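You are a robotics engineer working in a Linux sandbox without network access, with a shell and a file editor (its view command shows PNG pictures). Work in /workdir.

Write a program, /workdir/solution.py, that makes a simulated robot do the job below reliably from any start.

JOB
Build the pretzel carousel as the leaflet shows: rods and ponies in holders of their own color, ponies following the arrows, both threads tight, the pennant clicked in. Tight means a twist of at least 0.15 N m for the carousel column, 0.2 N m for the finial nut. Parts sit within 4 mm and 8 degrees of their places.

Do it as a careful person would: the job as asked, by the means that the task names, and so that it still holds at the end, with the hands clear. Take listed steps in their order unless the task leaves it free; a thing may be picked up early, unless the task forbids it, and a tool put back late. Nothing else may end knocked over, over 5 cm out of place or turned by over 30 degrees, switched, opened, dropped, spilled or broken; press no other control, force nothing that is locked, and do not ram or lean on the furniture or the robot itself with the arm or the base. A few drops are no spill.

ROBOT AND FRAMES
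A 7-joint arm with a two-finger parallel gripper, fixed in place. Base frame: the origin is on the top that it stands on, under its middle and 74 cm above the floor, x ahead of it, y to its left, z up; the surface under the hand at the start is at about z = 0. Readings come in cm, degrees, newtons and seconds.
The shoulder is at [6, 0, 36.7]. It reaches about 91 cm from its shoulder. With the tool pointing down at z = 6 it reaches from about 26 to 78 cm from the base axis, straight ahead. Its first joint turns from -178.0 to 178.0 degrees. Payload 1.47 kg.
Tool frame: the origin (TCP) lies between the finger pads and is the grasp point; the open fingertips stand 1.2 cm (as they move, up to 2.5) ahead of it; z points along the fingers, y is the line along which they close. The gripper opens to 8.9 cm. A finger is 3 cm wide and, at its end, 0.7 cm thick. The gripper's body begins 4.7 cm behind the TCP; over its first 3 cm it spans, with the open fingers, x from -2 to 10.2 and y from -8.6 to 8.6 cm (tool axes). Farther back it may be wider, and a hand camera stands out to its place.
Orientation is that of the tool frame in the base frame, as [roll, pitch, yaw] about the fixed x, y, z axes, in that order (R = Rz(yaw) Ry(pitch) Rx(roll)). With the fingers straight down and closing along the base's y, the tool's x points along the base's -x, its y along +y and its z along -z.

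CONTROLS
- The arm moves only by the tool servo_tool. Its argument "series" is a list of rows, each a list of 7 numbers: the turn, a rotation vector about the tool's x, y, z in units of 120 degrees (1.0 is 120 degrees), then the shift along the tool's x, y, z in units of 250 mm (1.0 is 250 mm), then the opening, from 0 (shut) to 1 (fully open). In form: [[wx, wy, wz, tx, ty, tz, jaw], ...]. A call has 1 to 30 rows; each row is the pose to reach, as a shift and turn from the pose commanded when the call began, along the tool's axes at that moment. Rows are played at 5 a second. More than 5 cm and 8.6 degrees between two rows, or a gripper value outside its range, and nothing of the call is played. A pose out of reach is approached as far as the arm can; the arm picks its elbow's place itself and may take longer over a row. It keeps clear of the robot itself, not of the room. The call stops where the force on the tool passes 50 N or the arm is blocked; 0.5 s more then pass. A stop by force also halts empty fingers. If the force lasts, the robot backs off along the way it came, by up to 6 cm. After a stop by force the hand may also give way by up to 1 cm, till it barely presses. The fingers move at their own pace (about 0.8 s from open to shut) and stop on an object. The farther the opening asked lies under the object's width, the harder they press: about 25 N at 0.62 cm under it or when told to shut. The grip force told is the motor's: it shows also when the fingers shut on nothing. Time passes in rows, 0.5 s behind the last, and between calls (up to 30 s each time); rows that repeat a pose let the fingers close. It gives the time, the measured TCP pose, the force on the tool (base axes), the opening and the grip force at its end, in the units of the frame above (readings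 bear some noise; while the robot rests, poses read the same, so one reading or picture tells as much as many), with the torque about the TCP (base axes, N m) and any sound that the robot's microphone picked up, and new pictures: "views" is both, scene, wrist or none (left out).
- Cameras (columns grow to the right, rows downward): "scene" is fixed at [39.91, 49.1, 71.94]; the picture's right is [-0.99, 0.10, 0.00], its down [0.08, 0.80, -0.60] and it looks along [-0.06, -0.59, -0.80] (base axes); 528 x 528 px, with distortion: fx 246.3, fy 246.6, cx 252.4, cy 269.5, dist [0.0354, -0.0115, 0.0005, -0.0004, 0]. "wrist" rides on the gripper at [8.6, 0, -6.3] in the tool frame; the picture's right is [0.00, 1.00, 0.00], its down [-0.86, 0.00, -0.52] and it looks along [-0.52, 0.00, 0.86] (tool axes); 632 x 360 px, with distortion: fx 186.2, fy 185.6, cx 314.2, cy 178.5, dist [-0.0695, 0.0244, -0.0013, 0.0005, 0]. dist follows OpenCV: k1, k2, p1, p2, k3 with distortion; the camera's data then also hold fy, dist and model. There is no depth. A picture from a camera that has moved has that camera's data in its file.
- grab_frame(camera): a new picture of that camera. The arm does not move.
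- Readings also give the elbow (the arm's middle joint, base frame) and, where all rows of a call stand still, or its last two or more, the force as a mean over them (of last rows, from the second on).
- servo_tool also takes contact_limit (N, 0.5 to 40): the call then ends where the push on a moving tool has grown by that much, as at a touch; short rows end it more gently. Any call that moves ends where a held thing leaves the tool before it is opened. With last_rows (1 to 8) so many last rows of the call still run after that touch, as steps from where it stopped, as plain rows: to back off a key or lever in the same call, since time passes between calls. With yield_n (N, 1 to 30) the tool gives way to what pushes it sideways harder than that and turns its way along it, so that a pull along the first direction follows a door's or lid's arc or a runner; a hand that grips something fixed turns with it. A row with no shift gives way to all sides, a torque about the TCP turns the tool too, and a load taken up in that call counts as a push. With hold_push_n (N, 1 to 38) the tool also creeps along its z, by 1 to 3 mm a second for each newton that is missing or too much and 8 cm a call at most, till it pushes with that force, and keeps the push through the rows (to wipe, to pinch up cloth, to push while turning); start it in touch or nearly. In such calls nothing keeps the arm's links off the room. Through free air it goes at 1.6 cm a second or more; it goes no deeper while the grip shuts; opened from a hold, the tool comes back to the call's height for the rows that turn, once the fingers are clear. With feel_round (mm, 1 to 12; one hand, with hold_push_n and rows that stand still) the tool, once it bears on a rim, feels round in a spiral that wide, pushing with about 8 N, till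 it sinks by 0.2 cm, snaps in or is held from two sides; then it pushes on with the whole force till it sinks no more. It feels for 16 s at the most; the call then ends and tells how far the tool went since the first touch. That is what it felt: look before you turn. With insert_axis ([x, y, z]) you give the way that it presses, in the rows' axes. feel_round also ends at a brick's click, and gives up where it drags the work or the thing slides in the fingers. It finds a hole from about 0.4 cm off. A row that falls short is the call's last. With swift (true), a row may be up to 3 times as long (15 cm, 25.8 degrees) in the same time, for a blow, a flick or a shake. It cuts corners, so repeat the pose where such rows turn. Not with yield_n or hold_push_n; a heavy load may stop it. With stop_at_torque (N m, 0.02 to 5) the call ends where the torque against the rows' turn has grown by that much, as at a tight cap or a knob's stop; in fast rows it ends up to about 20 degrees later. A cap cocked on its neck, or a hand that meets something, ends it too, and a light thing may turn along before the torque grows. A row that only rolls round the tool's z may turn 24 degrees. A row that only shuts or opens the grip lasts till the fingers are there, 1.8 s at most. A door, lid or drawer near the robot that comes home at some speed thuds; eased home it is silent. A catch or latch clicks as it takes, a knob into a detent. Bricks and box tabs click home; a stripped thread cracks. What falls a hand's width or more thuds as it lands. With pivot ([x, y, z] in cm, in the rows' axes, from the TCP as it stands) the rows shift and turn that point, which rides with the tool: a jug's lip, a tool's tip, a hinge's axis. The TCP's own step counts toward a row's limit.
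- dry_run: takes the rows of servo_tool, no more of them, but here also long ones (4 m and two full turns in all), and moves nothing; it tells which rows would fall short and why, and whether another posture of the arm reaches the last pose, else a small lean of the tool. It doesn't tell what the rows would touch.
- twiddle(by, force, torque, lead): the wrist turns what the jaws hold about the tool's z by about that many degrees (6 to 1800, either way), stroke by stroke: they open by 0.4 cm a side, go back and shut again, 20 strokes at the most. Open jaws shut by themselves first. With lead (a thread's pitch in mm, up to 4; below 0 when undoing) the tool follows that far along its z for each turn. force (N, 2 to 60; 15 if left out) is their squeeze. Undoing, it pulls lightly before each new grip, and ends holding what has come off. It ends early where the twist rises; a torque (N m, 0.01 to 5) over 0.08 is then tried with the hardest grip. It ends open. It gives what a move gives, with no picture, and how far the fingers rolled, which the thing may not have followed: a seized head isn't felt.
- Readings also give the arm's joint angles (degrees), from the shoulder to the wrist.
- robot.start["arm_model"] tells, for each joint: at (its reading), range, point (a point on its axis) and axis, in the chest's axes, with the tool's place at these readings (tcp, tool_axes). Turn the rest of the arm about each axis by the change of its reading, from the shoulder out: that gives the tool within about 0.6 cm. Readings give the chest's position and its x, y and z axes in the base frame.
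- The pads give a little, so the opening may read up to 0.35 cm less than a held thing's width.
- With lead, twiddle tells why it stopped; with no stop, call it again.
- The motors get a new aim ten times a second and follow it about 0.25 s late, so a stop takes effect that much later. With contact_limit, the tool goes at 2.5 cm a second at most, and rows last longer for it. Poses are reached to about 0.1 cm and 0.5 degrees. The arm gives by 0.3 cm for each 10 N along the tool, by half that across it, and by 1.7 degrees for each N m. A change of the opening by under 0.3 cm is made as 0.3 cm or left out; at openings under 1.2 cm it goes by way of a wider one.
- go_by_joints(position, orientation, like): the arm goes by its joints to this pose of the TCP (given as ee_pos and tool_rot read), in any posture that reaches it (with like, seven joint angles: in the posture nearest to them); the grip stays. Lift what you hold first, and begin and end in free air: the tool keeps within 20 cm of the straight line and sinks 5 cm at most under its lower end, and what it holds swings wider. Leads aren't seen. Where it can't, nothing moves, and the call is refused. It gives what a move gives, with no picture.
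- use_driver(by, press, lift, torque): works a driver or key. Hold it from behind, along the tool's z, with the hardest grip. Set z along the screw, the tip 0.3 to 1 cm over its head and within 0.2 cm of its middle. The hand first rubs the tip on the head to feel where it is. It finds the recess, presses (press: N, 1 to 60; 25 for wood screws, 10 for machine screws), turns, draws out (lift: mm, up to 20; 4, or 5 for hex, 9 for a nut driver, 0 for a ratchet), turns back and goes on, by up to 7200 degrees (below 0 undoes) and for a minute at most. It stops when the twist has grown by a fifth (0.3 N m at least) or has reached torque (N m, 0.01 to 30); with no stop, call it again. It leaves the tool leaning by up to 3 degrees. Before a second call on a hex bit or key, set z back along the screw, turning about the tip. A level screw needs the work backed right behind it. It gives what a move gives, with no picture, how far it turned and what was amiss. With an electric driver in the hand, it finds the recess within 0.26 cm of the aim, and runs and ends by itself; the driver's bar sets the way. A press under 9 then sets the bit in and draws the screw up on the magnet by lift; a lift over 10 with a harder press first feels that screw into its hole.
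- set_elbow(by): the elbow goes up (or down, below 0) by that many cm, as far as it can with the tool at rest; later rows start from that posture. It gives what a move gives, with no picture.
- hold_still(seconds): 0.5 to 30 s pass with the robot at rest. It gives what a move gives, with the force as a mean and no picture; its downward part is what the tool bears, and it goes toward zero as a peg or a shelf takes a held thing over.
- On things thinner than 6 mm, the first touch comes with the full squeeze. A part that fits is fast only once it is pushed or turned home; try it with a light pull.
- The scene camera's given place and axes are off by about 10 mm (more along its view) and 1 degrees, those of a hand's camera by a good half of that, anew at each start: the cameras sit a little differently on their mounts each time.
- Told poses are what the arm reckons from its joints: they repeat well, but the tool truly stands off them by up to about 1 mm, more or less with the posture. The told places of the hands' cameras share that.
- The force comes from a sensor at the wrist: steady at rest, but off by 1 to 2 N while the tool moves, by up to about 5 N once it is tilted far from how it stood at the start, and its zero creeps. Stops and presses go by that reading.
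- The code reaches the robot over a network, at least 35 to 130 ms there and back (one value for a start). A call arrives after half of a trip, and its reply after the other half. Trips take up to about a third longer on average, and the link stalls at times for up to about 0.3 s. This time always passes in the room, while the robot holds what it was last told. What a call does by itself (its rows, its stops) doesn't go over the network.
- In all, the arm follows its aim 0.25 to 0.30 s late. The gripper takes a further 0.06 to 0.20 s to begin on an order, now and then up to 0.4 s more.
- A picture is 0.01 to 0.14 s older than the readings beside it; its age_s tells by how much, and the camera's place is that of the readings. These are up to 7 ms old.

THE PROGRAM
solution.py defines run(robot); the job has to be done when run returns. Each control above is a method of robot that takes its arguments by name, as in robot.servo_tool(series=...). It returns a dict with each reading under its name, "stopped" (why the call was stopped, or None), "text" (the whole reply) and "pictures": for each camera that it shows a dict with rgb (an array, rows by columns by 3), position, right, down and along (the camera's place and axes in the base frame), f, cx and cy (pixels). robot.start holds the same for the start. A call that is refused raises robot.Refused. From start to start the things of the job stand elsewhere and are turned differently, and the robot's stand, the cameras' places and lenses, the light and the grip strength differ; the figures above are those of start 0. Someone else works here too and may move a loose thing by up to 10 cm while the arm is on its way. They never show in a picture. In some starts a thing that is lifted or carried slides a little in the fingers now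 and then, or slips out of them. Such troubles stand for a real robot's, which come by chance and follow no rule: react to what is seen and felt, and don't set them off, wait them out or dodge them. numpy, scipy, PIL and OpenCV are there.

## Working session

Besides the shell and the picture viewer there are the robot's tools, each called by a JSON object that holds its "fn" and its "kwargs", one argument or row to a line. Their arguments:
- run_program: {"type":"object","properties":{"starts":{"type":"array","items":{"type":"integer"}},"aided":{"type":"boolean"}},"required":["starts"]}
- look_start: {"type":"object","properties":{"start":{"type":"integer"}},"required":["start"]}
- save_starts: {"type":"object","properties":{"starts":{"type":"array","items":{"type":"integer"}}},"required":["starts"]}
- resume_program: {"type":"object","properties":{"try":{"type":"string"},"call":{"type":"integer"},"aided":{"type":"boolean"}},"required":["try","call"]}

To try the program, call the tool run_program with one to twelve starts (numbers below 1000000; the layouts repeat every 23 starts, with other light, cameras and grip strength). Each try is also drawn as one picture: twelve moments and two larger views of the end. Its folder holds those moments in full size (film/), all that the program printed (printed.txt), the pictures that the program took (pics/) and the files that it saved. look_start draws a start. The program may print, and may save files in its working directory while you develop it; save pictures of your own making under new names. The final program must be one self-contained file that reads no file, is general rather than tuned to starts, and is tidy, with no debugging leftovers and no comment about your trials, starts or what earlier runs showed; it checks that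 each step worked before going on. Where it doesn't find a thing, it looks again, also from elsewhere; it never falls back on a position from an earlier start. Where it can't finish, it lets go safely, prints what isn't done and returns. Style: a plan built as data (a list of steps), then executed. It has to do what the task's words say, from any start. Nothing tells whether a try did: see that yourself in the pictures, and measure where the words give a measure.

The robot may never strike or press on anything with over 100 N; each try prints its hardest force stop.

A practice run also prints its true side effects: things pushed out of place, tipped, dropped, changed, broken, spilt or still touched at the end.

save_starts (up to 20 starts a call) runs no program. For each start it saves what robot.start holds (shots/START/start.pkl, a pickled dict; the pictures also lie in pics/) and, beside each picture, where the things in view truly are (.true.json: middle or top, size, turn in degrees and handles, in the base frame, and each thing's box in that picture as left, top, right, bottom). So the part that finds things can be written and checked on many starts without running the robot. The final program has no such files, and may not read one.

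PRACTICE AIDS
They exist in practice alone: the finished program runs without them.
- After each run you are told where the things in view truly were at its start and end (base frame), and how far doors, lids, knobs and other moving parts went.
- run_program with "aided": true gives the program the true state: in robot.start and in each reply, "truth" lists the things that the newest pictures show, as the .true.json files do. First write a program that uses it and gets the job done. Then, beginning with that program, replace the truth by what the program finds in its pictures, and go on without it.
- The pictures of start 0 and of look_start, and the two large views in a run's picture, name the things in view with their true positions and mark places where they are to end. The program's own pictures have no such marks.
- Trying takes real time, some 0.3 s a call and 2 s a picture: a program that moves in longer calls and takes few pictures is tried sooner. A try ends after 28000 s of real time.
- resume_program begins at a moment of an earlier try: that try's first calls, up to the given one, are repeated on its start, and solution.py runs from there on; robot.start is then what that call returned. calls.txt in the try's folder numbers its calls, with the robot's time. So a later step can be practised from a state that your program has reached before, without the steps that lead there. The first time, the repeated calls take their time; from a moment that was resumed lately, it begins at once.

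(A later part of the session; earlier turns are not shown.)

```bash
cd /workdir && ls && wc -l src/* && cat mk.sh && cat src/k_mover.py src/l_eyes.py
```

```text
__pycache__
c1.py
c2.py
cal007.pkl
ctx.py
dev.py
devrun.py
drift.pkl
dv.py
e1.py
ed.py
ep.py
ep2.sh
fake.py
geo.py
hand.pkl
hand2.pkl
hand3.pkl
held032.pkl
lg.py
lib.py
lib_old.py
m2.py
m3.py
m4.py
m5.py
m6.py
m7.py
m8.py
m9.py
meas.py
mk.sh
mont.py
mounts024.pkl
ov.py
pics
poke.pkl
ref.pkl
runs
shots
sol_dev.py
sol_drop.py
sol_peek.py
solution.py
src
src_038
src_041
src_042
src_044
src_046
src_049
start0
t_arm.py
t_cal.py
t_col.py
t_drift.py
t_edge.py
t_end.py
t_find.py
t_flat.py
t_g.py
t_gr.py
t_hand.py
t_hand2.py
t_hand3.py
t_held.py
t_ik.py
t_ins.py
t_job.py
t_loc.py
t_loc0.py
t_loc2.py
t_map.py
t_miss.py
t_moved.py
t_nog.py
t_ov.py
t_pen.py
t_perch.py
t_plan.py
t_poke.py
t_pw.py
t_ref.py
t_ref2.py
t_scene.py
t_see.py
t_self.py
t_self2.py
t_slide.py
t_stock.py
t_survey.py
t_way.py
t_weak.py
t_why.py
t_x.py
t_y.py
v
x_grip.py
xl.py
    38 src/0_head.py
   157 src/a_kin.py
   153 src/b_solids.py
   105 src/c_view.py
    94 src/d_body.py
    52 src/e_table.py
   245 src/f_shapes.py
   228 src/g_fit.py
   131 src/h_search.py
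   130 src/i_motion.py
    74 src/j_arm.py
    64 src/k_mover.py
   252 src/l_eyes.py
   254 src/m_plan.py
   240 src/n_hands.py
    61 src/p_kit.py
   181 src/q_job.py
  2459 total
cat src/0_head.py src/[a-y]_*.py > lib.py
# ---------------------------------------------------------------- travel

CRUISE = 15.0


def lowest(T, balls):
    return (apply(T, balls[:, :3])[:, 2] - balls[:, 3]).min()


class Mover:
    """Takes the hand and its load through free air, over all loose things where it can."""

    def __init__(self, arm, motion, scene):
        self.arm, self.motion, self.scene = arm, motion, scene

    def riders(self):
        loads = [moved_balls(load.local, load.shape.balls) for load in self.arm.guests]
        return np.concatenate([hand_balls(round(self.arm.width, 1))] + loads)

    def fits(self, posture):
        return self.motion.spare(posture, padded(self.riders(), TRAVEL_MARGIN), self.scene.obstacles()) > 0.3

    def stops(self, goal, posture):
        """The postures to pass before the given one, or None where there is no way."""
        here, riders, blocks = self.arm.joints, self.riders(), self.scene.obstacles()
        floor = box(-200, 200, -200, 200, -1, min(CRUISE, lowest(self.arm.T, riders), lowest(goal, riders)) - TRAVEL_MARGIN)
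        routes = (self.motion.route(here, posture, riders, *terms) for terms in ((blocks + floor, 0), (blocks, 0), (blocks, 150)))
        route = next(filter(None, routes), None)
        return route and [q for a, b in zip([here] + route, route) for q in self.motion.legs(a, b)][:-1]

    def go(self, goal, posture):
        """Tells whether there was a way. Where the arm takes another posture than planned, the rest is planned anew."""
        for _ in range(4):
            stops = self.stops(goal, posture)
            if stops is None:
                break
            if all(self.swing(q) for q in stops):
                self.swing(posture, goal)
                return True
        return False

    def go_to_any(self, places):
        """Goes to the first of the places (tool pose, posture) that is free and has a way; tells whether one had."""
        return any(self.go(*place) for place in itertools.islice((place for place in places if self.fits(place[1])), 4))

    def retreat(self):
        """Raises the hand well clear, as far as the arm readily can."""
        poses = [shifted(self.arm.T, z * UP) for z in range(2, 15, 2)]
        self.go_to_any(list(zip(poses, self.motion.along(self.arm.joints, poses)))[::-1])

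    def swing(self, posture, goal=None, halvings=3):
        """Goes to a posture by the joints, in two halves where the robot refuses; tells whether it took that posture."""
        try:
            self.arm.swing(self.motion.kin.forward(posture)[0] if goal is None else goal, posture)
        except Trouble:
            if not halvings:
                raise
            self.swing((self.arm.joints + posture) / 2, None, halvings - 1)
            self.swing(posture, goal, halvings - 1)
        if self.arm.reading["stopped"]:
            raise Trouble(f"the arm was stopped on its way: {self.arm.reading['stopped']}")
        return np.abs(self.arm.joints - posture).max() < 35


# ---------------------------------------------------------------- looking and finding

ON_THE_TABLE = (1, 1, 0, 0, 0, 5)
NEARLY_KNOWN = (0.4, 0.4, 0.1, 0, 0, 2)
IN_A_HOLDER = (0.25, 0.25, 0.05, 0.2, 0.2, 1.5)
IN_A_ROUND_HOLDER = (0.25, 0.25, 0.05, 0.2, 0.2, 10)
LEANING = (0.2, 0.2, 0.1, 3, 3, 3)
SPINNING = (0.1, 0.1, 0.05, 0, 0, 4)
ANY_WAY = (0.6, 0.6, 0.6, 15, 15, 15)
SLIDING = (0, 0, 0.3, 0, 0, 0)
SLIDING_AND_ROCKING = (0.02, 0.15, 0.3, 4, 0.5, 0)
SLIDING_AND_ROLLING = (0.15, 0.15, 0.4, 4, 5, 0)

# How a thing may have moved in the fingers, the likeliest first: drop, pitch, roll, the spread of the fit and a handicap.
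SLIPS = dict.fromkeys((BASE, GUIDE, CANOPY, NUT), [(drop, 0, 0, SLIDING, 0.1 * bool(drop)) for drop in (0, 0.5, 1, -0.5)])
SLIPS[PONY] = [(drop, pitch, 0, SLIDING_AND_ROCKING, 0.1 * bool(drop or pitch))
               for drop, pitch in itertools.product((0, 0.5, -0.6), (0, 6, 12, 18))]
SLIPS[PONY] += [(drop, pitch, roll, SLIDING_AND_ROLLING, 0.18)
                for roll, drop, pitch in itertools.product((0, 12, -12, 25, -25, 38, -38), (0, 0.6, -0.9), (0, 10))]
WIDE_SEARCH = (9, 7, 4, 2.5, 1.5)

# Rounds of a search: the sides to look from (none: all over the table), the distance and the lean of the camera,
# how many of the earlier views are kept, how far the search reaches and how convincing its result has to be.
SEARCH_ROUNDS = [((-120, 0, 120), 28, -5, 0, 20, 0.7), ((-60, 60, 180), 21, -15, 3, 30, 0.55),
                 ((), 38, 0, 0, 200, 0.7), ((-135, -45, 45, 135), 22, -15, 0, 15, 0.45)]
PONY_HEAD = [(1.3, 0, 4.9), (1.6, 0, 5.3), (2.0, 0, 5.0), (1.0, 0, 4.8)]
ARROW_BARBS = [(0.2, -0.32, 0), (0.2, 0.32, 0), (0.35, -0.25, 0), (0.35, 0.25, 0)]


class Eyes:
    """Takes pictures with the hand's camera and keeps the scene in step with them."""

    def __init__(self, mover):
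        self.mover, self.arm, self.motion, self.scene = mover, mover.arm, mover.motion, mover.scene
        self.mount = np.eye(4)

    def look(self):
        return View(self.arm.picture(), self.mount, hand_blocks(self.arm.width).moved(self.arm.T), bulk(self.arm.guests))

    def views_of(self, target, distance, side=None, lean=-31):
        """A picture of a point from a free place near the wished one, in a list that is empty where there is none."""
        load = bulk(self.arm.guests).moved(inv(self.arm.T))
        aims = [CAMERA_PLACE + distance * (CAMERA_LOOK + (0, aside, 0)) / math.hypot(1, aside) for aside in (0, 0.9, -0.9)]
        aims = aims[1:] if load.hides(CAMERA_PLACE, np.array(aims[:1]), 0.2)[0] else aims[:1]
        choices = list(itertools.product(range(0, 360, 20), (-60, -45, -31, -15, 0, 15), aims))
        goals = [hand_pose(target, s, t) @ frame(-aim) for s, t, aim in choices]
        options = [(0.5 * strain + abs(t - lean) / 15 + norm(q - self.arm.joints) / 80
                    + (0 if side is None else abs(wrap(s - side)) / 15), goal, q)
                   for (s, t, _), goal, postures in zip(choices, goals, self.motion.postures(goals))
                   for strain, q in postures]
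        hiders = STAND + bulk(thing for thing in self.scene.others() if thing.shape is LEAFLET)
        places = ((goal, q) for _, goal, q in sorted(options, key=first)
                  if not hiders.hides(apply(goal, CAMERA_PLACE), target[None])[0])
        return [self.look()] if self.mover.go_to_any(places) else []

    def survey(self, columns, rows, distance):
        """Pictures that together cover the table."""
        shoulder = self.motion.kin.shoulder * (1, 1, 0)
        spots = [apply(self.scene.table.T, (x, y, 0)) - shoulder for x in columns for y in rows]
        spots = [shoulder + d * np.clip(norm(d), 28, 68) / norm(d) for d in spots]
        views = []
        while spots:
            spots.sort(key=lambda spot: -norm(spot - self.arm.T[:3, 3]))
            views += self.views_of(spots.pop(), distance)
        return views

    def chart(self, views):
        return Chart(self.scene.table, views, STAND + bulk(t for t in self.scene.others() if t.shape is LEAFLET))

    def taken(self, thing):
        return cylinder(11, 0, 8) + bulk(self.scene.others(thing.family()))

    def find(self, thing, chart):
        """Puts a thing where the chart's views show it best; tells how convincing that is, from 0 to 1."""
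        results, rest = [], thing.rest
        for score, pose in chart.search(thing, rest, self.taken(thing)):
            fit = Fit(thing.put(pose), self.scene, ON_THE_TABLE)
            adjust([fit], chart.views, WIDE_SEARCH)
            results.append((score * fit.match, min(score, 1.15 * fit.match), thing.T))
        _, conviction, pose = max(results, key=first)
        thing.put(pose, rest=rest)
        return conviction

    def sees(self, thing, views, spread, least=0.42, focus=None):
        """Fits a thing to the views; tells whether it is there, or gives None where too little of it would show."""
        before, fit = thing.local, Fit(thing, self.scene, spread, focus=focus)
        adjust([fit], views, (6, 4, 2.5, 1.5))
        there, shows = bool(fit.match > least), fit.count >= (40 if thing.shape in CARRIERS else 12)
        if thing.colour:
            there &= bool(agreement(*thing.painted(thing.shape.spots)[0], views, fit.hiders) > 0.2)
        thing.local = shifted(thing.local, (before - thing.local)[2, 3] * UP) if there and shows else before
        return there if shows else None

    def track(self, thing, views, focus=None):
        """Keeps a thing's pose in step with the views."""
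        thing = thing.root() if thing.fast else thing
        stands = thing.host and thing.rest == "upright"
        spread = (IN_A_ROUND_HOLDER if thing.seat.turns is ROUND else IN_A_HOLDER) if stands else NEARLY_KNOWN
        if self.sees(thing, views, spread, 0.3 if thing.shape in CARRIERS else 0.42, focus) is False:
            raise Missing(thing)

    def track_in_hand(self, thing, views):
        """Notes how the held thing has slid in the fingers, and how a pony has turned. Slim things show too little
        of that, and so does a thing that is seen end on."""
        start, waist = thing.T, frame((0, 0, 3.3))
        about = frame((start @ waist)[:3, 3], rot("z", heading(self.arm.T[:3, 1]) - 90))
        results, sight = [(0.35, start)], apply(inv(start @ waist), views[0].eye)
        for drop, pitch, roll, spread, handicap in SLIPS.get(thing.shape, ())[:None if norm(sight[:2]) > 1.5 else 1]:
            turned = start @ waist @ frame(R=rot("y", -pitch) @ rot("x", roll)) @ inv(waist)
            thing.local = inv(self.arm.T) @ shifted(turned, -drop * UP)
            fit = Fit(thing, self.scene, spread, about)
            adjust([fit], views, (4, 2.5, 1.5))
            results.append((fit.match - handicap - (fit.count < 12), thing.T))
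            if max(results, key=first)[0] > 0.85 - handicap:
                break
        T = max(results, key=first)[1]
        slid = ((start - T) @ waist)[2, 3]
        thing.local = inv(self.arm.T) @ shifted(T, slid * (abs(slid) < 0.35) * UP)

    def hole_offset(self, seat, views):
        """How far the hole in a seat's guide stands to the side of the seat."""
        if not seat.guide:
            return np.zeros(3)
        self.sees(seat.guide, views, SPINNING)
        return min(apply(seat.guide.T, GUIDE_HOLES) - seat_pose(seat)[:3, 3], key=norm) * (1, 1, 0)

    def conviction(self, thing, views, spread):
        """Fits a thing to the views; tells how well its outline and its colours then agree with them, from 0 to 1."""
        fit = Fit(thing, self.scene, spread)
        adjust([fit], views, (6, 4, 3, 2, 1.5))
        colours = [agreement(colour, P, views, fit.hiders) for colour, P in thing.painted(thing.shape.body + thing.marks)]
        return fit.match * fit.count / (fit.count + 15) * min(1, 0.3 + np.mean(colours))

    def guesses(self, thing, views, seats, spot, reach):
        """Poses that a thing may have within reach of a spot, each with the spread of its fit and a weight."""
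        last, shape, chart = thing.T, thing.shape, self.chart(views)
        for seat in (seat for seat in seats if norm(seat_pose(seat)[:3, 3] - spot) < reach + 10):
            turns = seat.turns if len(seat.turns) < 3 else range(0, 360 // len(shape.turns), 20)
            yield from ((seat_pose(seat, turn), LEANING, 1.1) for turn in turns)
        for rest in shape.rests:
            for _, pose in chart.search(thing.put(last), rest, self.taken(thing), spot, reach):
                yield pose, ON_THE_TABLE, 1.1
        yield last, ON_THE_TABLE if shape in CARRIERS else ANY_WAY, 1.0
        if shape not in CARRIERS:
            places = chart.places[::2, ::2].reshape(-1, 3)
            places = places[np.linalg.norm((places - spot)[:, :2], axis=1) < reach]
            places, around = np.concatenate([places + z * UP for z in np.arange(0.5, 18)]), self.scene.others([thing])
            places = places[np.abs((self.scene.table.top + bulk(around)).nearest(places) - 2) < 2.5]
            for pose in tumbled_poses(thing, views, [other for other in around if other.shape not in CARRIERS], places):
                yield pose, ANY_WAY, 1.0

    def likeliest(self, thing, views, seats, spot, reach):
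        """The most convincing pose of a thing, with its conviction."""
        with in_thought([thing]):
            return max(((weight * self.conviction(thing.put(pose), views, spread), thing.T)
                        for pose, spread, weight in self.guesses(thing, views, seats, spot, reach)), key=first)

    def locate(self, thing, seats):
        """Looks for a thing that may have moved, going on from the likeliest place so far till it is convincing."""
        seats = self.scene.vacant([seat for seat in (*seats, *thing.berths) if seat], thing)
        if thing.held:
            below, fall = self.scene.obstacles(), (shifted(thing.T, -z * UP) for z in np.arange(0, thing.T[2, 3] + 10, 0.5))
            thing.put(next((T for T in fall if below.gap(moved_balls(T, thing.shape.balls)) < 0.3), thing.T), rest=thing.rest)
        spot, views, best = apply(thing.T, thing.shape.balls[:, :3]).mean(axis=0), [], (0, None)
        for sides, distance, lean, kept, reach, enough in SEARCH_ROUNDS:
            views = views[:kept]
            for side in heading(spot - self.motion.kin.shoulder) + np.array(sides):
                views += self.views_of(spot, distance + 6 * (thing.shape in CARRIERS), side, lean)
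            views += [] if sides else self.survey((-45, -15, 15, 45), (-18, 18), distance)
            found = self.likeliest(thing, views, seats, spot, reach) if len(views) > 1 else (0, None)
            best = max(best, found, key=first)
            if best[0] > enough:
                return thing.lay(best[1], seats)
            if best[0] > 0.3 or (found[0] and not sides):
                spot = apply((best if sides else found)[1], thing.shape.balls[:, :3]).mean(axis=0)
        raise Missing(thing)

    def take_stock(self, kit):
        """Finds every thing of the kit, looking again from other places while one is missing."""
        self.arm.slide(shifted(self.arm.T, max(0, TALLEST + 8 - self.arm.T[2, 3]) * UP))
        views = []
        for columns, rows, distance in (((-33, 0, 33), (-15, 15), 46), ((-45, -15, 15, 45), (-25, 0, 25), 50)):
            views += self.survey(columns, rows, distance)
            self.scene.table, self.scene.things, missing = Table(views), [], []
            chart = self.chart(views)
            self.find(kit.base, chart)
            self.mount = adjust([Fit(kit.base, self.scene, ON_THE_TABLE)], views, WIDE_SEARCH, self.mount)
            chart = self.chart(views)
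            for thing in kit.loose:
                if self.find(thing, chart) < 0.5:
                    missing.append(thing)
                    continue
                self.scene.things += thing.family()
                chart = self.chart(views) if thing is kit.leaflet else chart
            if not missing:
                break
        if set(missing) - {kit.peg_block}:
            raise Trouble("not found: " + ", ".join(map(str, missing)))
        self.scene.explored = True
        return views

    def study(self, kit, views):
        """Looks closely at the holders, so as to settle the camera's mount, all colours and all directions."""
        shoulder, close = self.motion.kin.shoulder, []
        for turn in (0, 40):
            outward = heading(kit.base.T[:3, 3] - shoulder)
            wishes = [(kit.base, (0, 0, BASE_TOP), 26, outward + s, -10) for s in (-120, -40, 40, 120)]
            wishes += [(kit.tray, (0, 0, 4), 27, yaw_of(kit.tray.T) + s, 10) for s in (-90, 90)]
            wishes += [(kit.rack, (0, 11.8, 4), 20, yaw_of(kit.rack.T) + 90, 0)]
            for thing, point, distance, side, lean in wishes:
                close += self.views_of(apply(thing.T, point), distance, side + turn, lean)
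            self.mount = adjust([Fit(thing, self.scene, ON_THE_TABLE) for thing in (kit.base, kit.guide, kit.canopy)],
                                views + close, (4, 2.5, 1.5, 1.5), self.mount)
            adjust([Fit(thing, self.scene, ON_THE_TABLE) for thing in self.scene.things if not thing.host], views + close)
            if self.read_colours(kit, views + close) & self.read_directions(kit, close):
                return
        raise Trouble("the colours or directions of the parts can't be made out")

    def read_colours(self, kit, views):
        """Names the colours of parts and holders; tells whether there is a holder for each part."""
        def colour_of(thing, P, colours):
            hiders = STAND + bulk(self.scene.others([thing]))
            return max(colours, key=lambda colour: agreement(colour, apply(thing.T, P), views, hiders))

        for part, colours in [(rod, ROD_COLOURS) for rod in kit.rods] + [(pony, PONY_COLOURS) for pony in kit.ponies]:
            part.colour = colour_of(part, part.shape.spots[0][1], colours)
        rims = [(apply(T, CUP_RIM), ROD_COLOURS) for T in CUPS] + [(apply(T, SLOT_RIM), PONY_COLOURS) for T in SLOTS]
        kit.base.marks = [(colour_of(kit.base, P, colours), P) for P, colours in rims]
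        return sorted(part.colour for part in kit.rods + kit.ponies) == sorted(colour for colour, _ in kit.base.marks)

    def read_directions(self, kit, views):
        """Makes out which way the arrows, the ponies and the pennant point; tells whether all of it was plain."""
        half_turn = flat(0, 0, 180)
        lightness = [tones_at(np.concatenate([apply(kit.base.T @ T @ turn, ARROW_BARBS) for T in ARROWS]), views, STAND)[:, 2]
                     for turn in (np.eye(4), half_turn)]
        margins = [np.mean(lightness[0]) - np.mean(lightness[1])]
        kit.ride = 0 if margins[0] > 0 else 180
        for pony in kit.ponies:
            hiders = STAND + bulk(self.scene.others([pony]))
            ahead, behind = (agreement(pony.colour, apply(T, PONY_HEAD), views, hiders) for T in (pony.T, pony.T @ half_turn))
            pony.local = pony.local if ahead > behind else pony.local @ half_turn
            margins.append(ahead - behind)
        pennant = kit.pennant
        hiders = STAND + bulk(self.scene.others([pennant, kit.rack]))
        cloth = apply(PENNANT_SAG, pennant.shape.spots[0][1])
        flags = {yaw: agreement("green", apply(seat_pose(pennant.seat, yaw), cloth), views, hiders)
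                 for yaw in range(0, 360, 10)}
        yaw = max(flags, key=flags.get)
        pennant.local = pennant.seat.pose @ flat(0, 0, yaw) @ PENNANT_SAG
        return min(np.abs(margins)) > 0.08
```

```bash
cd /workdir && cat src/n_hands.py src/q_job.py
```

```text
# ---------------------------------------------------------------- taking and putting

TOUCH = 3.0
BUMP = 7.0
NUDGES = [(0, 0, 0), (0.13, 0, 0), (-0.13, 0, 0), (0, 0.13, 0), (0, -0.13, 0), (0.24, 0, 0), (-0.24, 0, 0)]


class Hands:
    """Takes things and puts them in their seats, by sight and by touch."""

    def __init__(self, eyes, planner):
        self.eyes, self.planner, self.mover, self.arm = eyes, planner, eyes.mover, eyes.arm
        self.grip, self.misses, self.last_aim, self.way_back = Grip(np.eye(4), 0, 0), 0, np.eye(4), []

    def checked(self, goal):
        """The goal, provided it is near enough to the one that was planned for."""
        if norm((goal - self.last_aim)[:3, 3]) > 1.2 or turn_between(goal, self.last_aim) > 9:
            raise Trouble("things don't stand as planned")
        return goal

    def come_down(self, stance, aim):
        """Follows a stance's path down to its gate, toward the tool pose that aim() makes out; gives that pose."""
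        tool, gate, clear = stance.path
        self.last_aim = tool
        if not self.mover.go(clear, stance.posture):
            raise NoWay("there is no free way")
        lift, out = (gate - tool)[:3, 3], (clear - gate)[:3, 3]
        self.way_back = [clear[:3, 3]]
        for offset in (lift + out * np.clip((3.5 - lift[2]) / norm(out), 0, 1), lift):
            goal = self.checked(aim())
            self.arm.slide(shifted(goal, offset), contact_limit=BUMP)
            if norm((self.arm.T - shifted(goal, offset))[:3, 3]) > 1.2:
                raise Trouble("something is in the way")
        self.way_back.insert(0, goal[:3, 3] + lift)
        return goal

    def withdraw(self):
        """Goes back the way the hand came; where the arm is in its own way, with the elbow set anew."""
        while self.way_back:
            goal = frame(self.way_back.pop(0), self.arm.asked[:3, :3])
            for rise in (6, -12, None):
                if self.arm.slide(goal, 1.2) or self.arm.reading["stopped"] or not rise:
                    break
                with contextlib.suppress(Trouble):
                    self.arm.call("set_elbow", self.arm.asked, by=rise)

    def enclose(self, thing, grip, stance):
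        """Brings the open fingers round a thing."""
        def aim():
            self.eyes.track(thing, [self.eyes.look()])
            return thing.T @ grip.pose

        self.arm.set_jaws(grip.opening)
        goal = self.come_down(stance, aim)
        if not self.arm.slide(goal, 0.4, contact_limit=TOUCH + 1) and norm((self.arm.T - goal)[:3, 3]) > 0.25 + grip.brush:
            raise Trouble(f"the fingers don't get round the {thing}", thing)
        self.grip = grip

    def holds(self):
        return abs(self.arm.width - self.grip.width) < 0.45 and self.arm.reading["gripper_force"] > 3

    def shut(self, thing):
        self.arm.set_jaws(self.grip.width - thing.shape.squeeze)
        if not self.holds():
            raise Missing(thing)

    def take(self, thing, grip, stance):
        self.enclose(thing, grip, stance)
        unloaded = self.arm.force[2]
        self.shut(thing)
        gripped = self.arm.T
        if thing.host and thing.host.shape is TRAY:
            self.arm.slide(frame(self.way_back[0], self.arm.asked[:3, :3]), 1.2)
            if unloaded - self.arm.force[2] > 1.15:
                self.arm.slide(gripped, 0.4, contact_limit=BUMP)
                raise Trouble(f"the {thing} is stuck in the {thing.host}", thing)
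        off = untwist(inv(gripped) @ thing.T @ grip.pose) * (1, 0, 1, 0, 1, 0)
        thing.put(twist(off) @ inv(grip.pose) @ flat(0, 0, grip.swivel), self.arm, thing.rest)
        self.misses = 0
        self.withdraw()
        self.check_hold(thing)

    def check_hold(self, thing):
        if not self.holds():
            raise Missing(thing)

    def height_over(self, goal):
        return (self.arm.T - goal)[2, 3]

    def touch_down(self, thing, goal, depth):
        """Goes down till the held thing bears; tells whether that is near the goal."""
        for push, pace in ((TOUCH, 0.1 if thing.shape is PONY else 0.25), (TOUCH + 1, 0.1)):
            if self.arm.slide(shifted(goal, -UP), pace, contact_limit=push):
                raise Trouble(f"nothing bears the {thing}")
            self.check_hold(thing)
            if self.height_over(goal) < depth / 2:
                return True
        return False

    def poke_round(self, thing, aim, seat):
        """Lifts the held thing off the rim and tries places close by; tells whether it went in."""
        for nudge in NUDGES:
            self.arm.slide(shifted(self.arm.asked, 0.5 * UP))
            target = shifted(self.checked(aim()), seat_pose(seat)[:3, :3] @ nudge)
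            self.arm.slide(shifted(target, max(self.height_over(target), seat.depth + 0.3) * UP), contact_limit=BUMP)
            if self.touch_down(thing, target, seat.depth):
                return True
        return False

    def feel_round(self, thing, aim, seat):
        """Rubs the held thing round on the rim; tells whether it went in, though it may have slid in the fingers.
        Where the pennant drops off the outside of its narrow rim, its foot stood farther to that side than it seemed."""
        goal, start = aim(), self.arm.T
        for _ in range(3):
            self.arm.play([np.zeros(6)] * 3, hold_push_n=5, feel_round=4, insert_axis=(-self.arm.T[2, :3]).tolist())
            self.check_hold(thing)
            went = (self.arm.T - start)[:3, 3]
            if thing.shape is PENNANT and -went[2] > seat.depth + 0.25 and norm(went[:2]) > 0.25:
                thing.local = inv(self.arm.T) @ shifted(thing.T, polar(0.4, heading(went)))
                return False
            if self.height_over(goal) < (1.8 if thing.shape in SLIM and self.arm.reading["stopped"] else seat.depth / 2):
                return True
        return False

    def lower(self, thing, seat, stance):
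        """Lets the held thing down till it bears in the seat; gives its turn there."""
        turn = min(seat.turns, key=lambda turn: turn_between(seat_pose(seat, turn) @ inv(thing.local), stance.path[0]))

        def goal():
            return seat_pose(seat, turn) @ inv(thing.local)

        def aim():
            self.check_hold(thing)
            views = [self.eyes.look()]
            self.eyes.track_in_hand(thing, views)
            if seat.host and seat.host.shape in CARRIERS:
                self.eyes.track(seat.host, views, seat_pose(seat)[:3, 3])
            return shifted(goal(), self.eyes.hole_offset(seat, views))

        if seat.host and thing.shape in (GUIDE, CANOPY):
            self.eyes.track(seat.host, self.eyes.views_of(seat.host.T[:3, 3], 38, lean=0))
        self.come_down(stance, aim)
        if not self.touch_down(thing, goal(), seat.depth) and self.height_over(aim()) > (seat.depth / 2 if seat.host else 2.5):
            search = self.poke_round if thing.shape is PONY else self.feel_round
            if not (seat.host and search(thing, aim, seat)):
                raise Trouble(f"the {thing} doesn't go in", seat.host)
        return turn

    def let_go(self, thing, seat, turn):
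        thing.settle(seat, turn)
        self.arm.set_jaws(self.grip.opening)
        self.withdraw()

    def lay_down(self, thing):
        """Lays the held thing on the bare table, however it is held."""
        if not self.mover.go_to_any(self.planner.lay_downs(thing, self.mover.riders(), self.arm.joints)):
            raise NoWay(f"there is no place for the {thing}")
        self.last_aim, self.way_back = self.arm.T, [self.arm.T[:3, 3] + 2 * UP]
        self.release_below()

    def release_below(self):
        """Goes straight down till the hand or its load bears, lets go there and withdraws."""
        self.arm.slide(shifted(self.arm.T, -self.arm.T[2, 3] * UP), 0.4, contact_limit=TOUCH)
        self.arm.set_jaws(self.grip.opening)
        for thing in self.arm.guests[:]:
            thing.lay(thing.T)
        self.withdraw()

    def plan_put_down(self, thing, seat):
        return self.planner.put_down(thing, self.grip._replace(pose=inv(thing.local)), seat, self.arm.joints, self.misses)

    def bring(self, thing, seat):
        """Takes a thing to its seat, by way of other places where it needs a new grip. Ends with it still held."""
        self.set_aside(keep=thing)
        for _ in range(6):
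            if thing.held:
                move = self.plan_put_down(thing, seat)
            else:
                move = self.planner.next_move(thing, seat, self.arm.joints) or self.planner.snatch(thing, self.arm.joints)
                if not move:
                    break
                self.take(thing, move.grip, move.stances[0])
            if move and move.seat is seat:
                return self.lower(thing, seat, move.stances[-1])
            self.put_away(thing, move)
        raise NoWay(f"no grip serves for the {thing}", None if thing.host else thing)

    def put_away(self, thing, move):
        """Puts the held thing into the move's seat, or on the table where there is none; there it is looked at anew."""
        if move and move.seat:
            self.let_go(thing, move.seat, self.lower(thing, move.seat, move.stances[-1]))
        else:
            self.lay_down(thing)
        if not thing.host:
            self.eyes.locate(thing, [])

    def set_aside(self, keep=None):
        """Frees the hand of what it holds."""
        for thing in [thing for thing in self.arm.guests if thing is not keep]:
            self.put_away(thing, self.plan_put_down(thing, None))

    def back_out(self):
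        """Breaks off what the hand was at; gives the thing that has left it, if one has."""
        dropped = None if self.holds() else next(iter(self.arm.guests), None)
        if self.arm.asked_width < self.grip.width and (dropped or not self.arm.guests):
            self.arm.set_jaws(self.grip.opening)
        if not dropped:
            self.planner.failed.append(self.last_aim)
            self.misses += 1
        self.withdraw()
        return dropped

    def press(self, force, most, done=lambda: False):
        """Pushes straight down, bit by bit, till done, or till the force or the longest way is reached."""
        start, zero = self.arm.T, self.arm.force[2]
        step = np.r_[-0.1 * start[2, :3], np.zeros(3)]
        for _ in range(25):
            if done() or self.arm.force[2] - zero > force or (start - self.arm.T)[2, 3] > most:
                break
            self.arm.play([step, step])

    def wrench(self, thing, enough):
        """Turns the enclosed thing clockwise about its axis till the twist is enough; gives the twist that was felt."""
        def twist_now():
            lever = (self.arm.T - thing.T)[:3, 3] / 100
            return self.arm.reading["torque"][2] + np.cross(lever, self.arm.force)[2]

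        zero, felt = twist_now(), [0.0, 0.0]
        self.shut(thing)
        axis, start = frame(thing.T[:3, 3]), shifted(self.arm.T, -0.1 * UP)
        for angle in range(3, 37, 3):
            self.arm.slide(axis @ flat(0, 0, -angle) @ inv(axis) @ start, turn=1.6)
            felt.append(twist_now() - zero)
            if sorted(felt)[-2] > enough:
                break
        self.arm.set_jaws(self.grip.opening)
        self.arm.slide(shifted(start, 0.1 * UP))
        return sorted(felt)[-2]


# ---------------------------------------------------------------- the job

THREAD_PITCH = 1.35
TRIES = 12

# For each thread: how far it goes down (cm), the twist at which spinning ends, the one asked for and the one aimed at.
Thread = collections.namedtuple("Thread", "travel snug tight firm")
THREADS = {COLUMN: Thread(0.5, 0.12, 0.15, 0.21), NUT: Thread(0.85, 0.25, 0.2, 0.25)}


class Job:
    """Carries out the plan step by step, checks each step and mends what it can."""

    def __init__(self, robot):
        self.arm, self.kit, self.motion = Arm(robot), Kit(), Motion(robot.start)
        self.scene = Scene(Table([View(picture) for picture in robot.start["pictures"].values()]))
        self.eyes, self.planner = Eyes(Mover(self.arm, self.motion, self.scene)), Planner(self.motion, self.scene)
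        self.hands, self.plan = Hands(self.eyes, self.planner), []

    def prepare(self):
        """Looks the kit over and makes the plan."""
        self.eyes.study(self.kit, self.eyes.take_stock(self.kit))
        self.plan = make_plan(self.kit, self.motion.kin.shoulder)

    def find_again(self, thing):
        """Looks for a thing anew; its steps are then open again."""
        thing = thing.root() if thing.fast else thing
        steps = [step for step in self.plan if step.thing is thing]
        for step in steps:
            step.done = False
        self.eyes.locate(thing, [step.seat for step in steps])

    def confirm(self, thing, views=()):
        """Makes sure that a thing sits where it was put; where that isn't plain at a glance, it is looked for."""
        seat = thing.seat
        with in_thought([thing]):
            plain = self.eyes.sees(thing, views or [self.eyes.look()], LEANING, least=0.55)
        if not plain:
            self.find_again(thing)
        if thing.seat is not seat:
            raise Trouble(f"the {thing} doesn't sit right")

    def enclose(self, thing, grips):
        self.hands.set_aside()
        move = self.planner.hold(thing, grips, near=self.arm.joints)
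        if not move:
            raise NoWay(f"the {thing} can't be reached")
        self.hands.enclose(thing, move.grip, move.stances[0])

    def make_room_round(self, base, _):
        """Shifts the bare base where the hand can't get all round it."""
        if base.guests:
            return
        if base.held:
            self.hands.set_aside()
        caution, self.motion.caution = self.motion.caution, 1.3 * self.motion.caution
        site = self.planner.better_site(base, [step for step in self.plan if step.seat])
        self.motion.caution = caution
        if site:
            self.hands.let_go(base, site, self.hands.bring(base, site))
            self.eyes.track(base, [self.eyes.look()])

    def seat(self, thing, seat):
        if thing.seat is not seat:
            self.hands.let_go(thing, seat, self.hands.bring(thing, seat))
        self.confirm(thing)

    def look_over(self, base, _):
        """Makes sure from all sides that no rod or pony has been knocked."""
        sides = heading(base.T[:3, 3] - self.motion.kin.shoulder) + np.array([-135, -45, 45, 135])
        views = [view for side in sides for view in self.eyes.views_of(base.T[:3, 3] + 6 * UP, 28, side, 5)]
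        self.eyes.track(base, views or [self.eyes.look()])
        for thing in self.kit.rods + self.kit.ponies:
            self.confirm(thing, views)

    def screw_on(self, thing, seat):
        thread, grips = THREADS[thing.shape], thing.shape.rests["upright"].grips
        if thing.seat is seat:
            self.enclose(thing, suited(grips, seat))
        else:
            thing.settle(seat, self.hands.bring(thing, seat))
        slid = self.hands.height_over(thing.T @ self.hands.grip.pose)
        if slid > 0.3:
            self.arm.set_jaws(self.hands.grip.opening)
            self.arm.slide(shifted(self.arm.T, -slid * UP), 0.2, contact_limit=TOUCH)
        start, roll = self.arm.T, self.arm.joints[6]
        if not any(self.arm.call("twiddle", by=1800, torque=thread.snug, lead=THREAD_PITCH)["stopped"] for _ in range(5)):
            raise Trouble(f"the thread of the {thing} doesn't take", thing)
        drift = (self.arm.T - start)[:3, 3] * (1, 1, 0)
        seat.host.local, thing.local = shifted(seat.host.T, drift), shifted(seat.pose, -thread.travel * UP)
        self.hands.way_back, thing.fast = [p + drift for p in self.hands.way_back], True
        self.arm.set_jaws(self.hands.grip.opening)
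        widest = max(grip.width for grip in grips)
        if self.hands.grip.width < widest:
            self.hands.withdraw()
            self.enclose(thing, [grip for grip in grips if grip.width == widest])
        else:
            self.arm.roll(roll - self.arm.joints[6])
        felt = self.hands.wrench(thing, thread.firm)
        self.hands.withdraw()
        if felt < thread.tight + 0.01:
            raise Trouble(f"the {thing} took a twist of only {felt:.2f} N m")

    def click_in(self, thing, seat):
        def clicked():
            return self.arm.clicks > 0

        if thing.seat is not seat:
            self.arm.clicks = 0
            turn = self.hands.bring(thing, seat)
            self.hands.press(12, 0.6, clicked)
            self.hands.let_go(thing, seat, turn)
        if not clicked():
            self.enclose(thing, PENNANT_PUSHES)
            self.hands.press(38, 1.5, clicked)
            self.hands.withdraw()
        thing.fast = clicked()
        if not thing.fast:
            self.confirm(thing)
            raise Trouble(f"the {thing} didn't click")

    def recover(self, trouble):
        """Gets the hand free and finds again what has gone astray."""
        lost = self.hands.back_out() or trouble.thing
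        if lost and not lost.held and lost.host and not self.eyes.sees(lost.root(), [self.eyes.look()], NEARLY_KNOWN):
            self.find_again(lost.root())
        if lost:
            self.find_again(lost)

    def carry_out(self, step):
        self.motion.caution = 0.5 if step.put_off else 1.0
        getattr(self, step.skill)(step.thing, step.seat)
        step.done, self.planner.failed = True, []
        print("done:", step)

    def next_step(self):
        """The step to try next; None when all are done, or when a stage can't be finished."""
        left = [step for step in self.plan if not step.done]
        ready = [step for step in left if step.stage == left[0].stage and step.tries < TRIES]
        return min(ready, key=lambda step: (not step.thing.held, step.put_off), default=None)

    def execute(self):
        while step := self.next_step():
            try:
                self.carry_out(step)
            except Trouble as trouble:
                print(f"{step}: {trouble}")
                step.tries += 1
                step.put_off += isinstance(trouble, NoWay)
                try:
                    self.recover(trouble)
                except Trouble as further:
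                    print(f"{step}: {further}")
                    step.tries += 1
                    step.put_off += 1

    def stand_down(self):
        """Leaves the hand empty and clear; where no place can be planned, the load is set down right below."""
        with contextlib.suppress(Trouble):
            if not self.hands.back_out():
                self.hands.set_aside()
        with contextlib.suppress(Trouble):
            if self.arm.guests and self.hands.holds():
                self.hands.way_back = [self.arm.T[:3, 3]]
                self.hands.release_below()
            self.hands.withdraw()
            self.hands.mover.retreat()


def run(robot):
    try:
        job = Job(robot)
        job.prepare()
    except Trouble as trouble:
        print(f"not done: the whole job, because {trouble}")
        return
    job.execute()
    job.stand_down()
    for step in job.plan:
        if not step.done:
            print("not done:", step)
```

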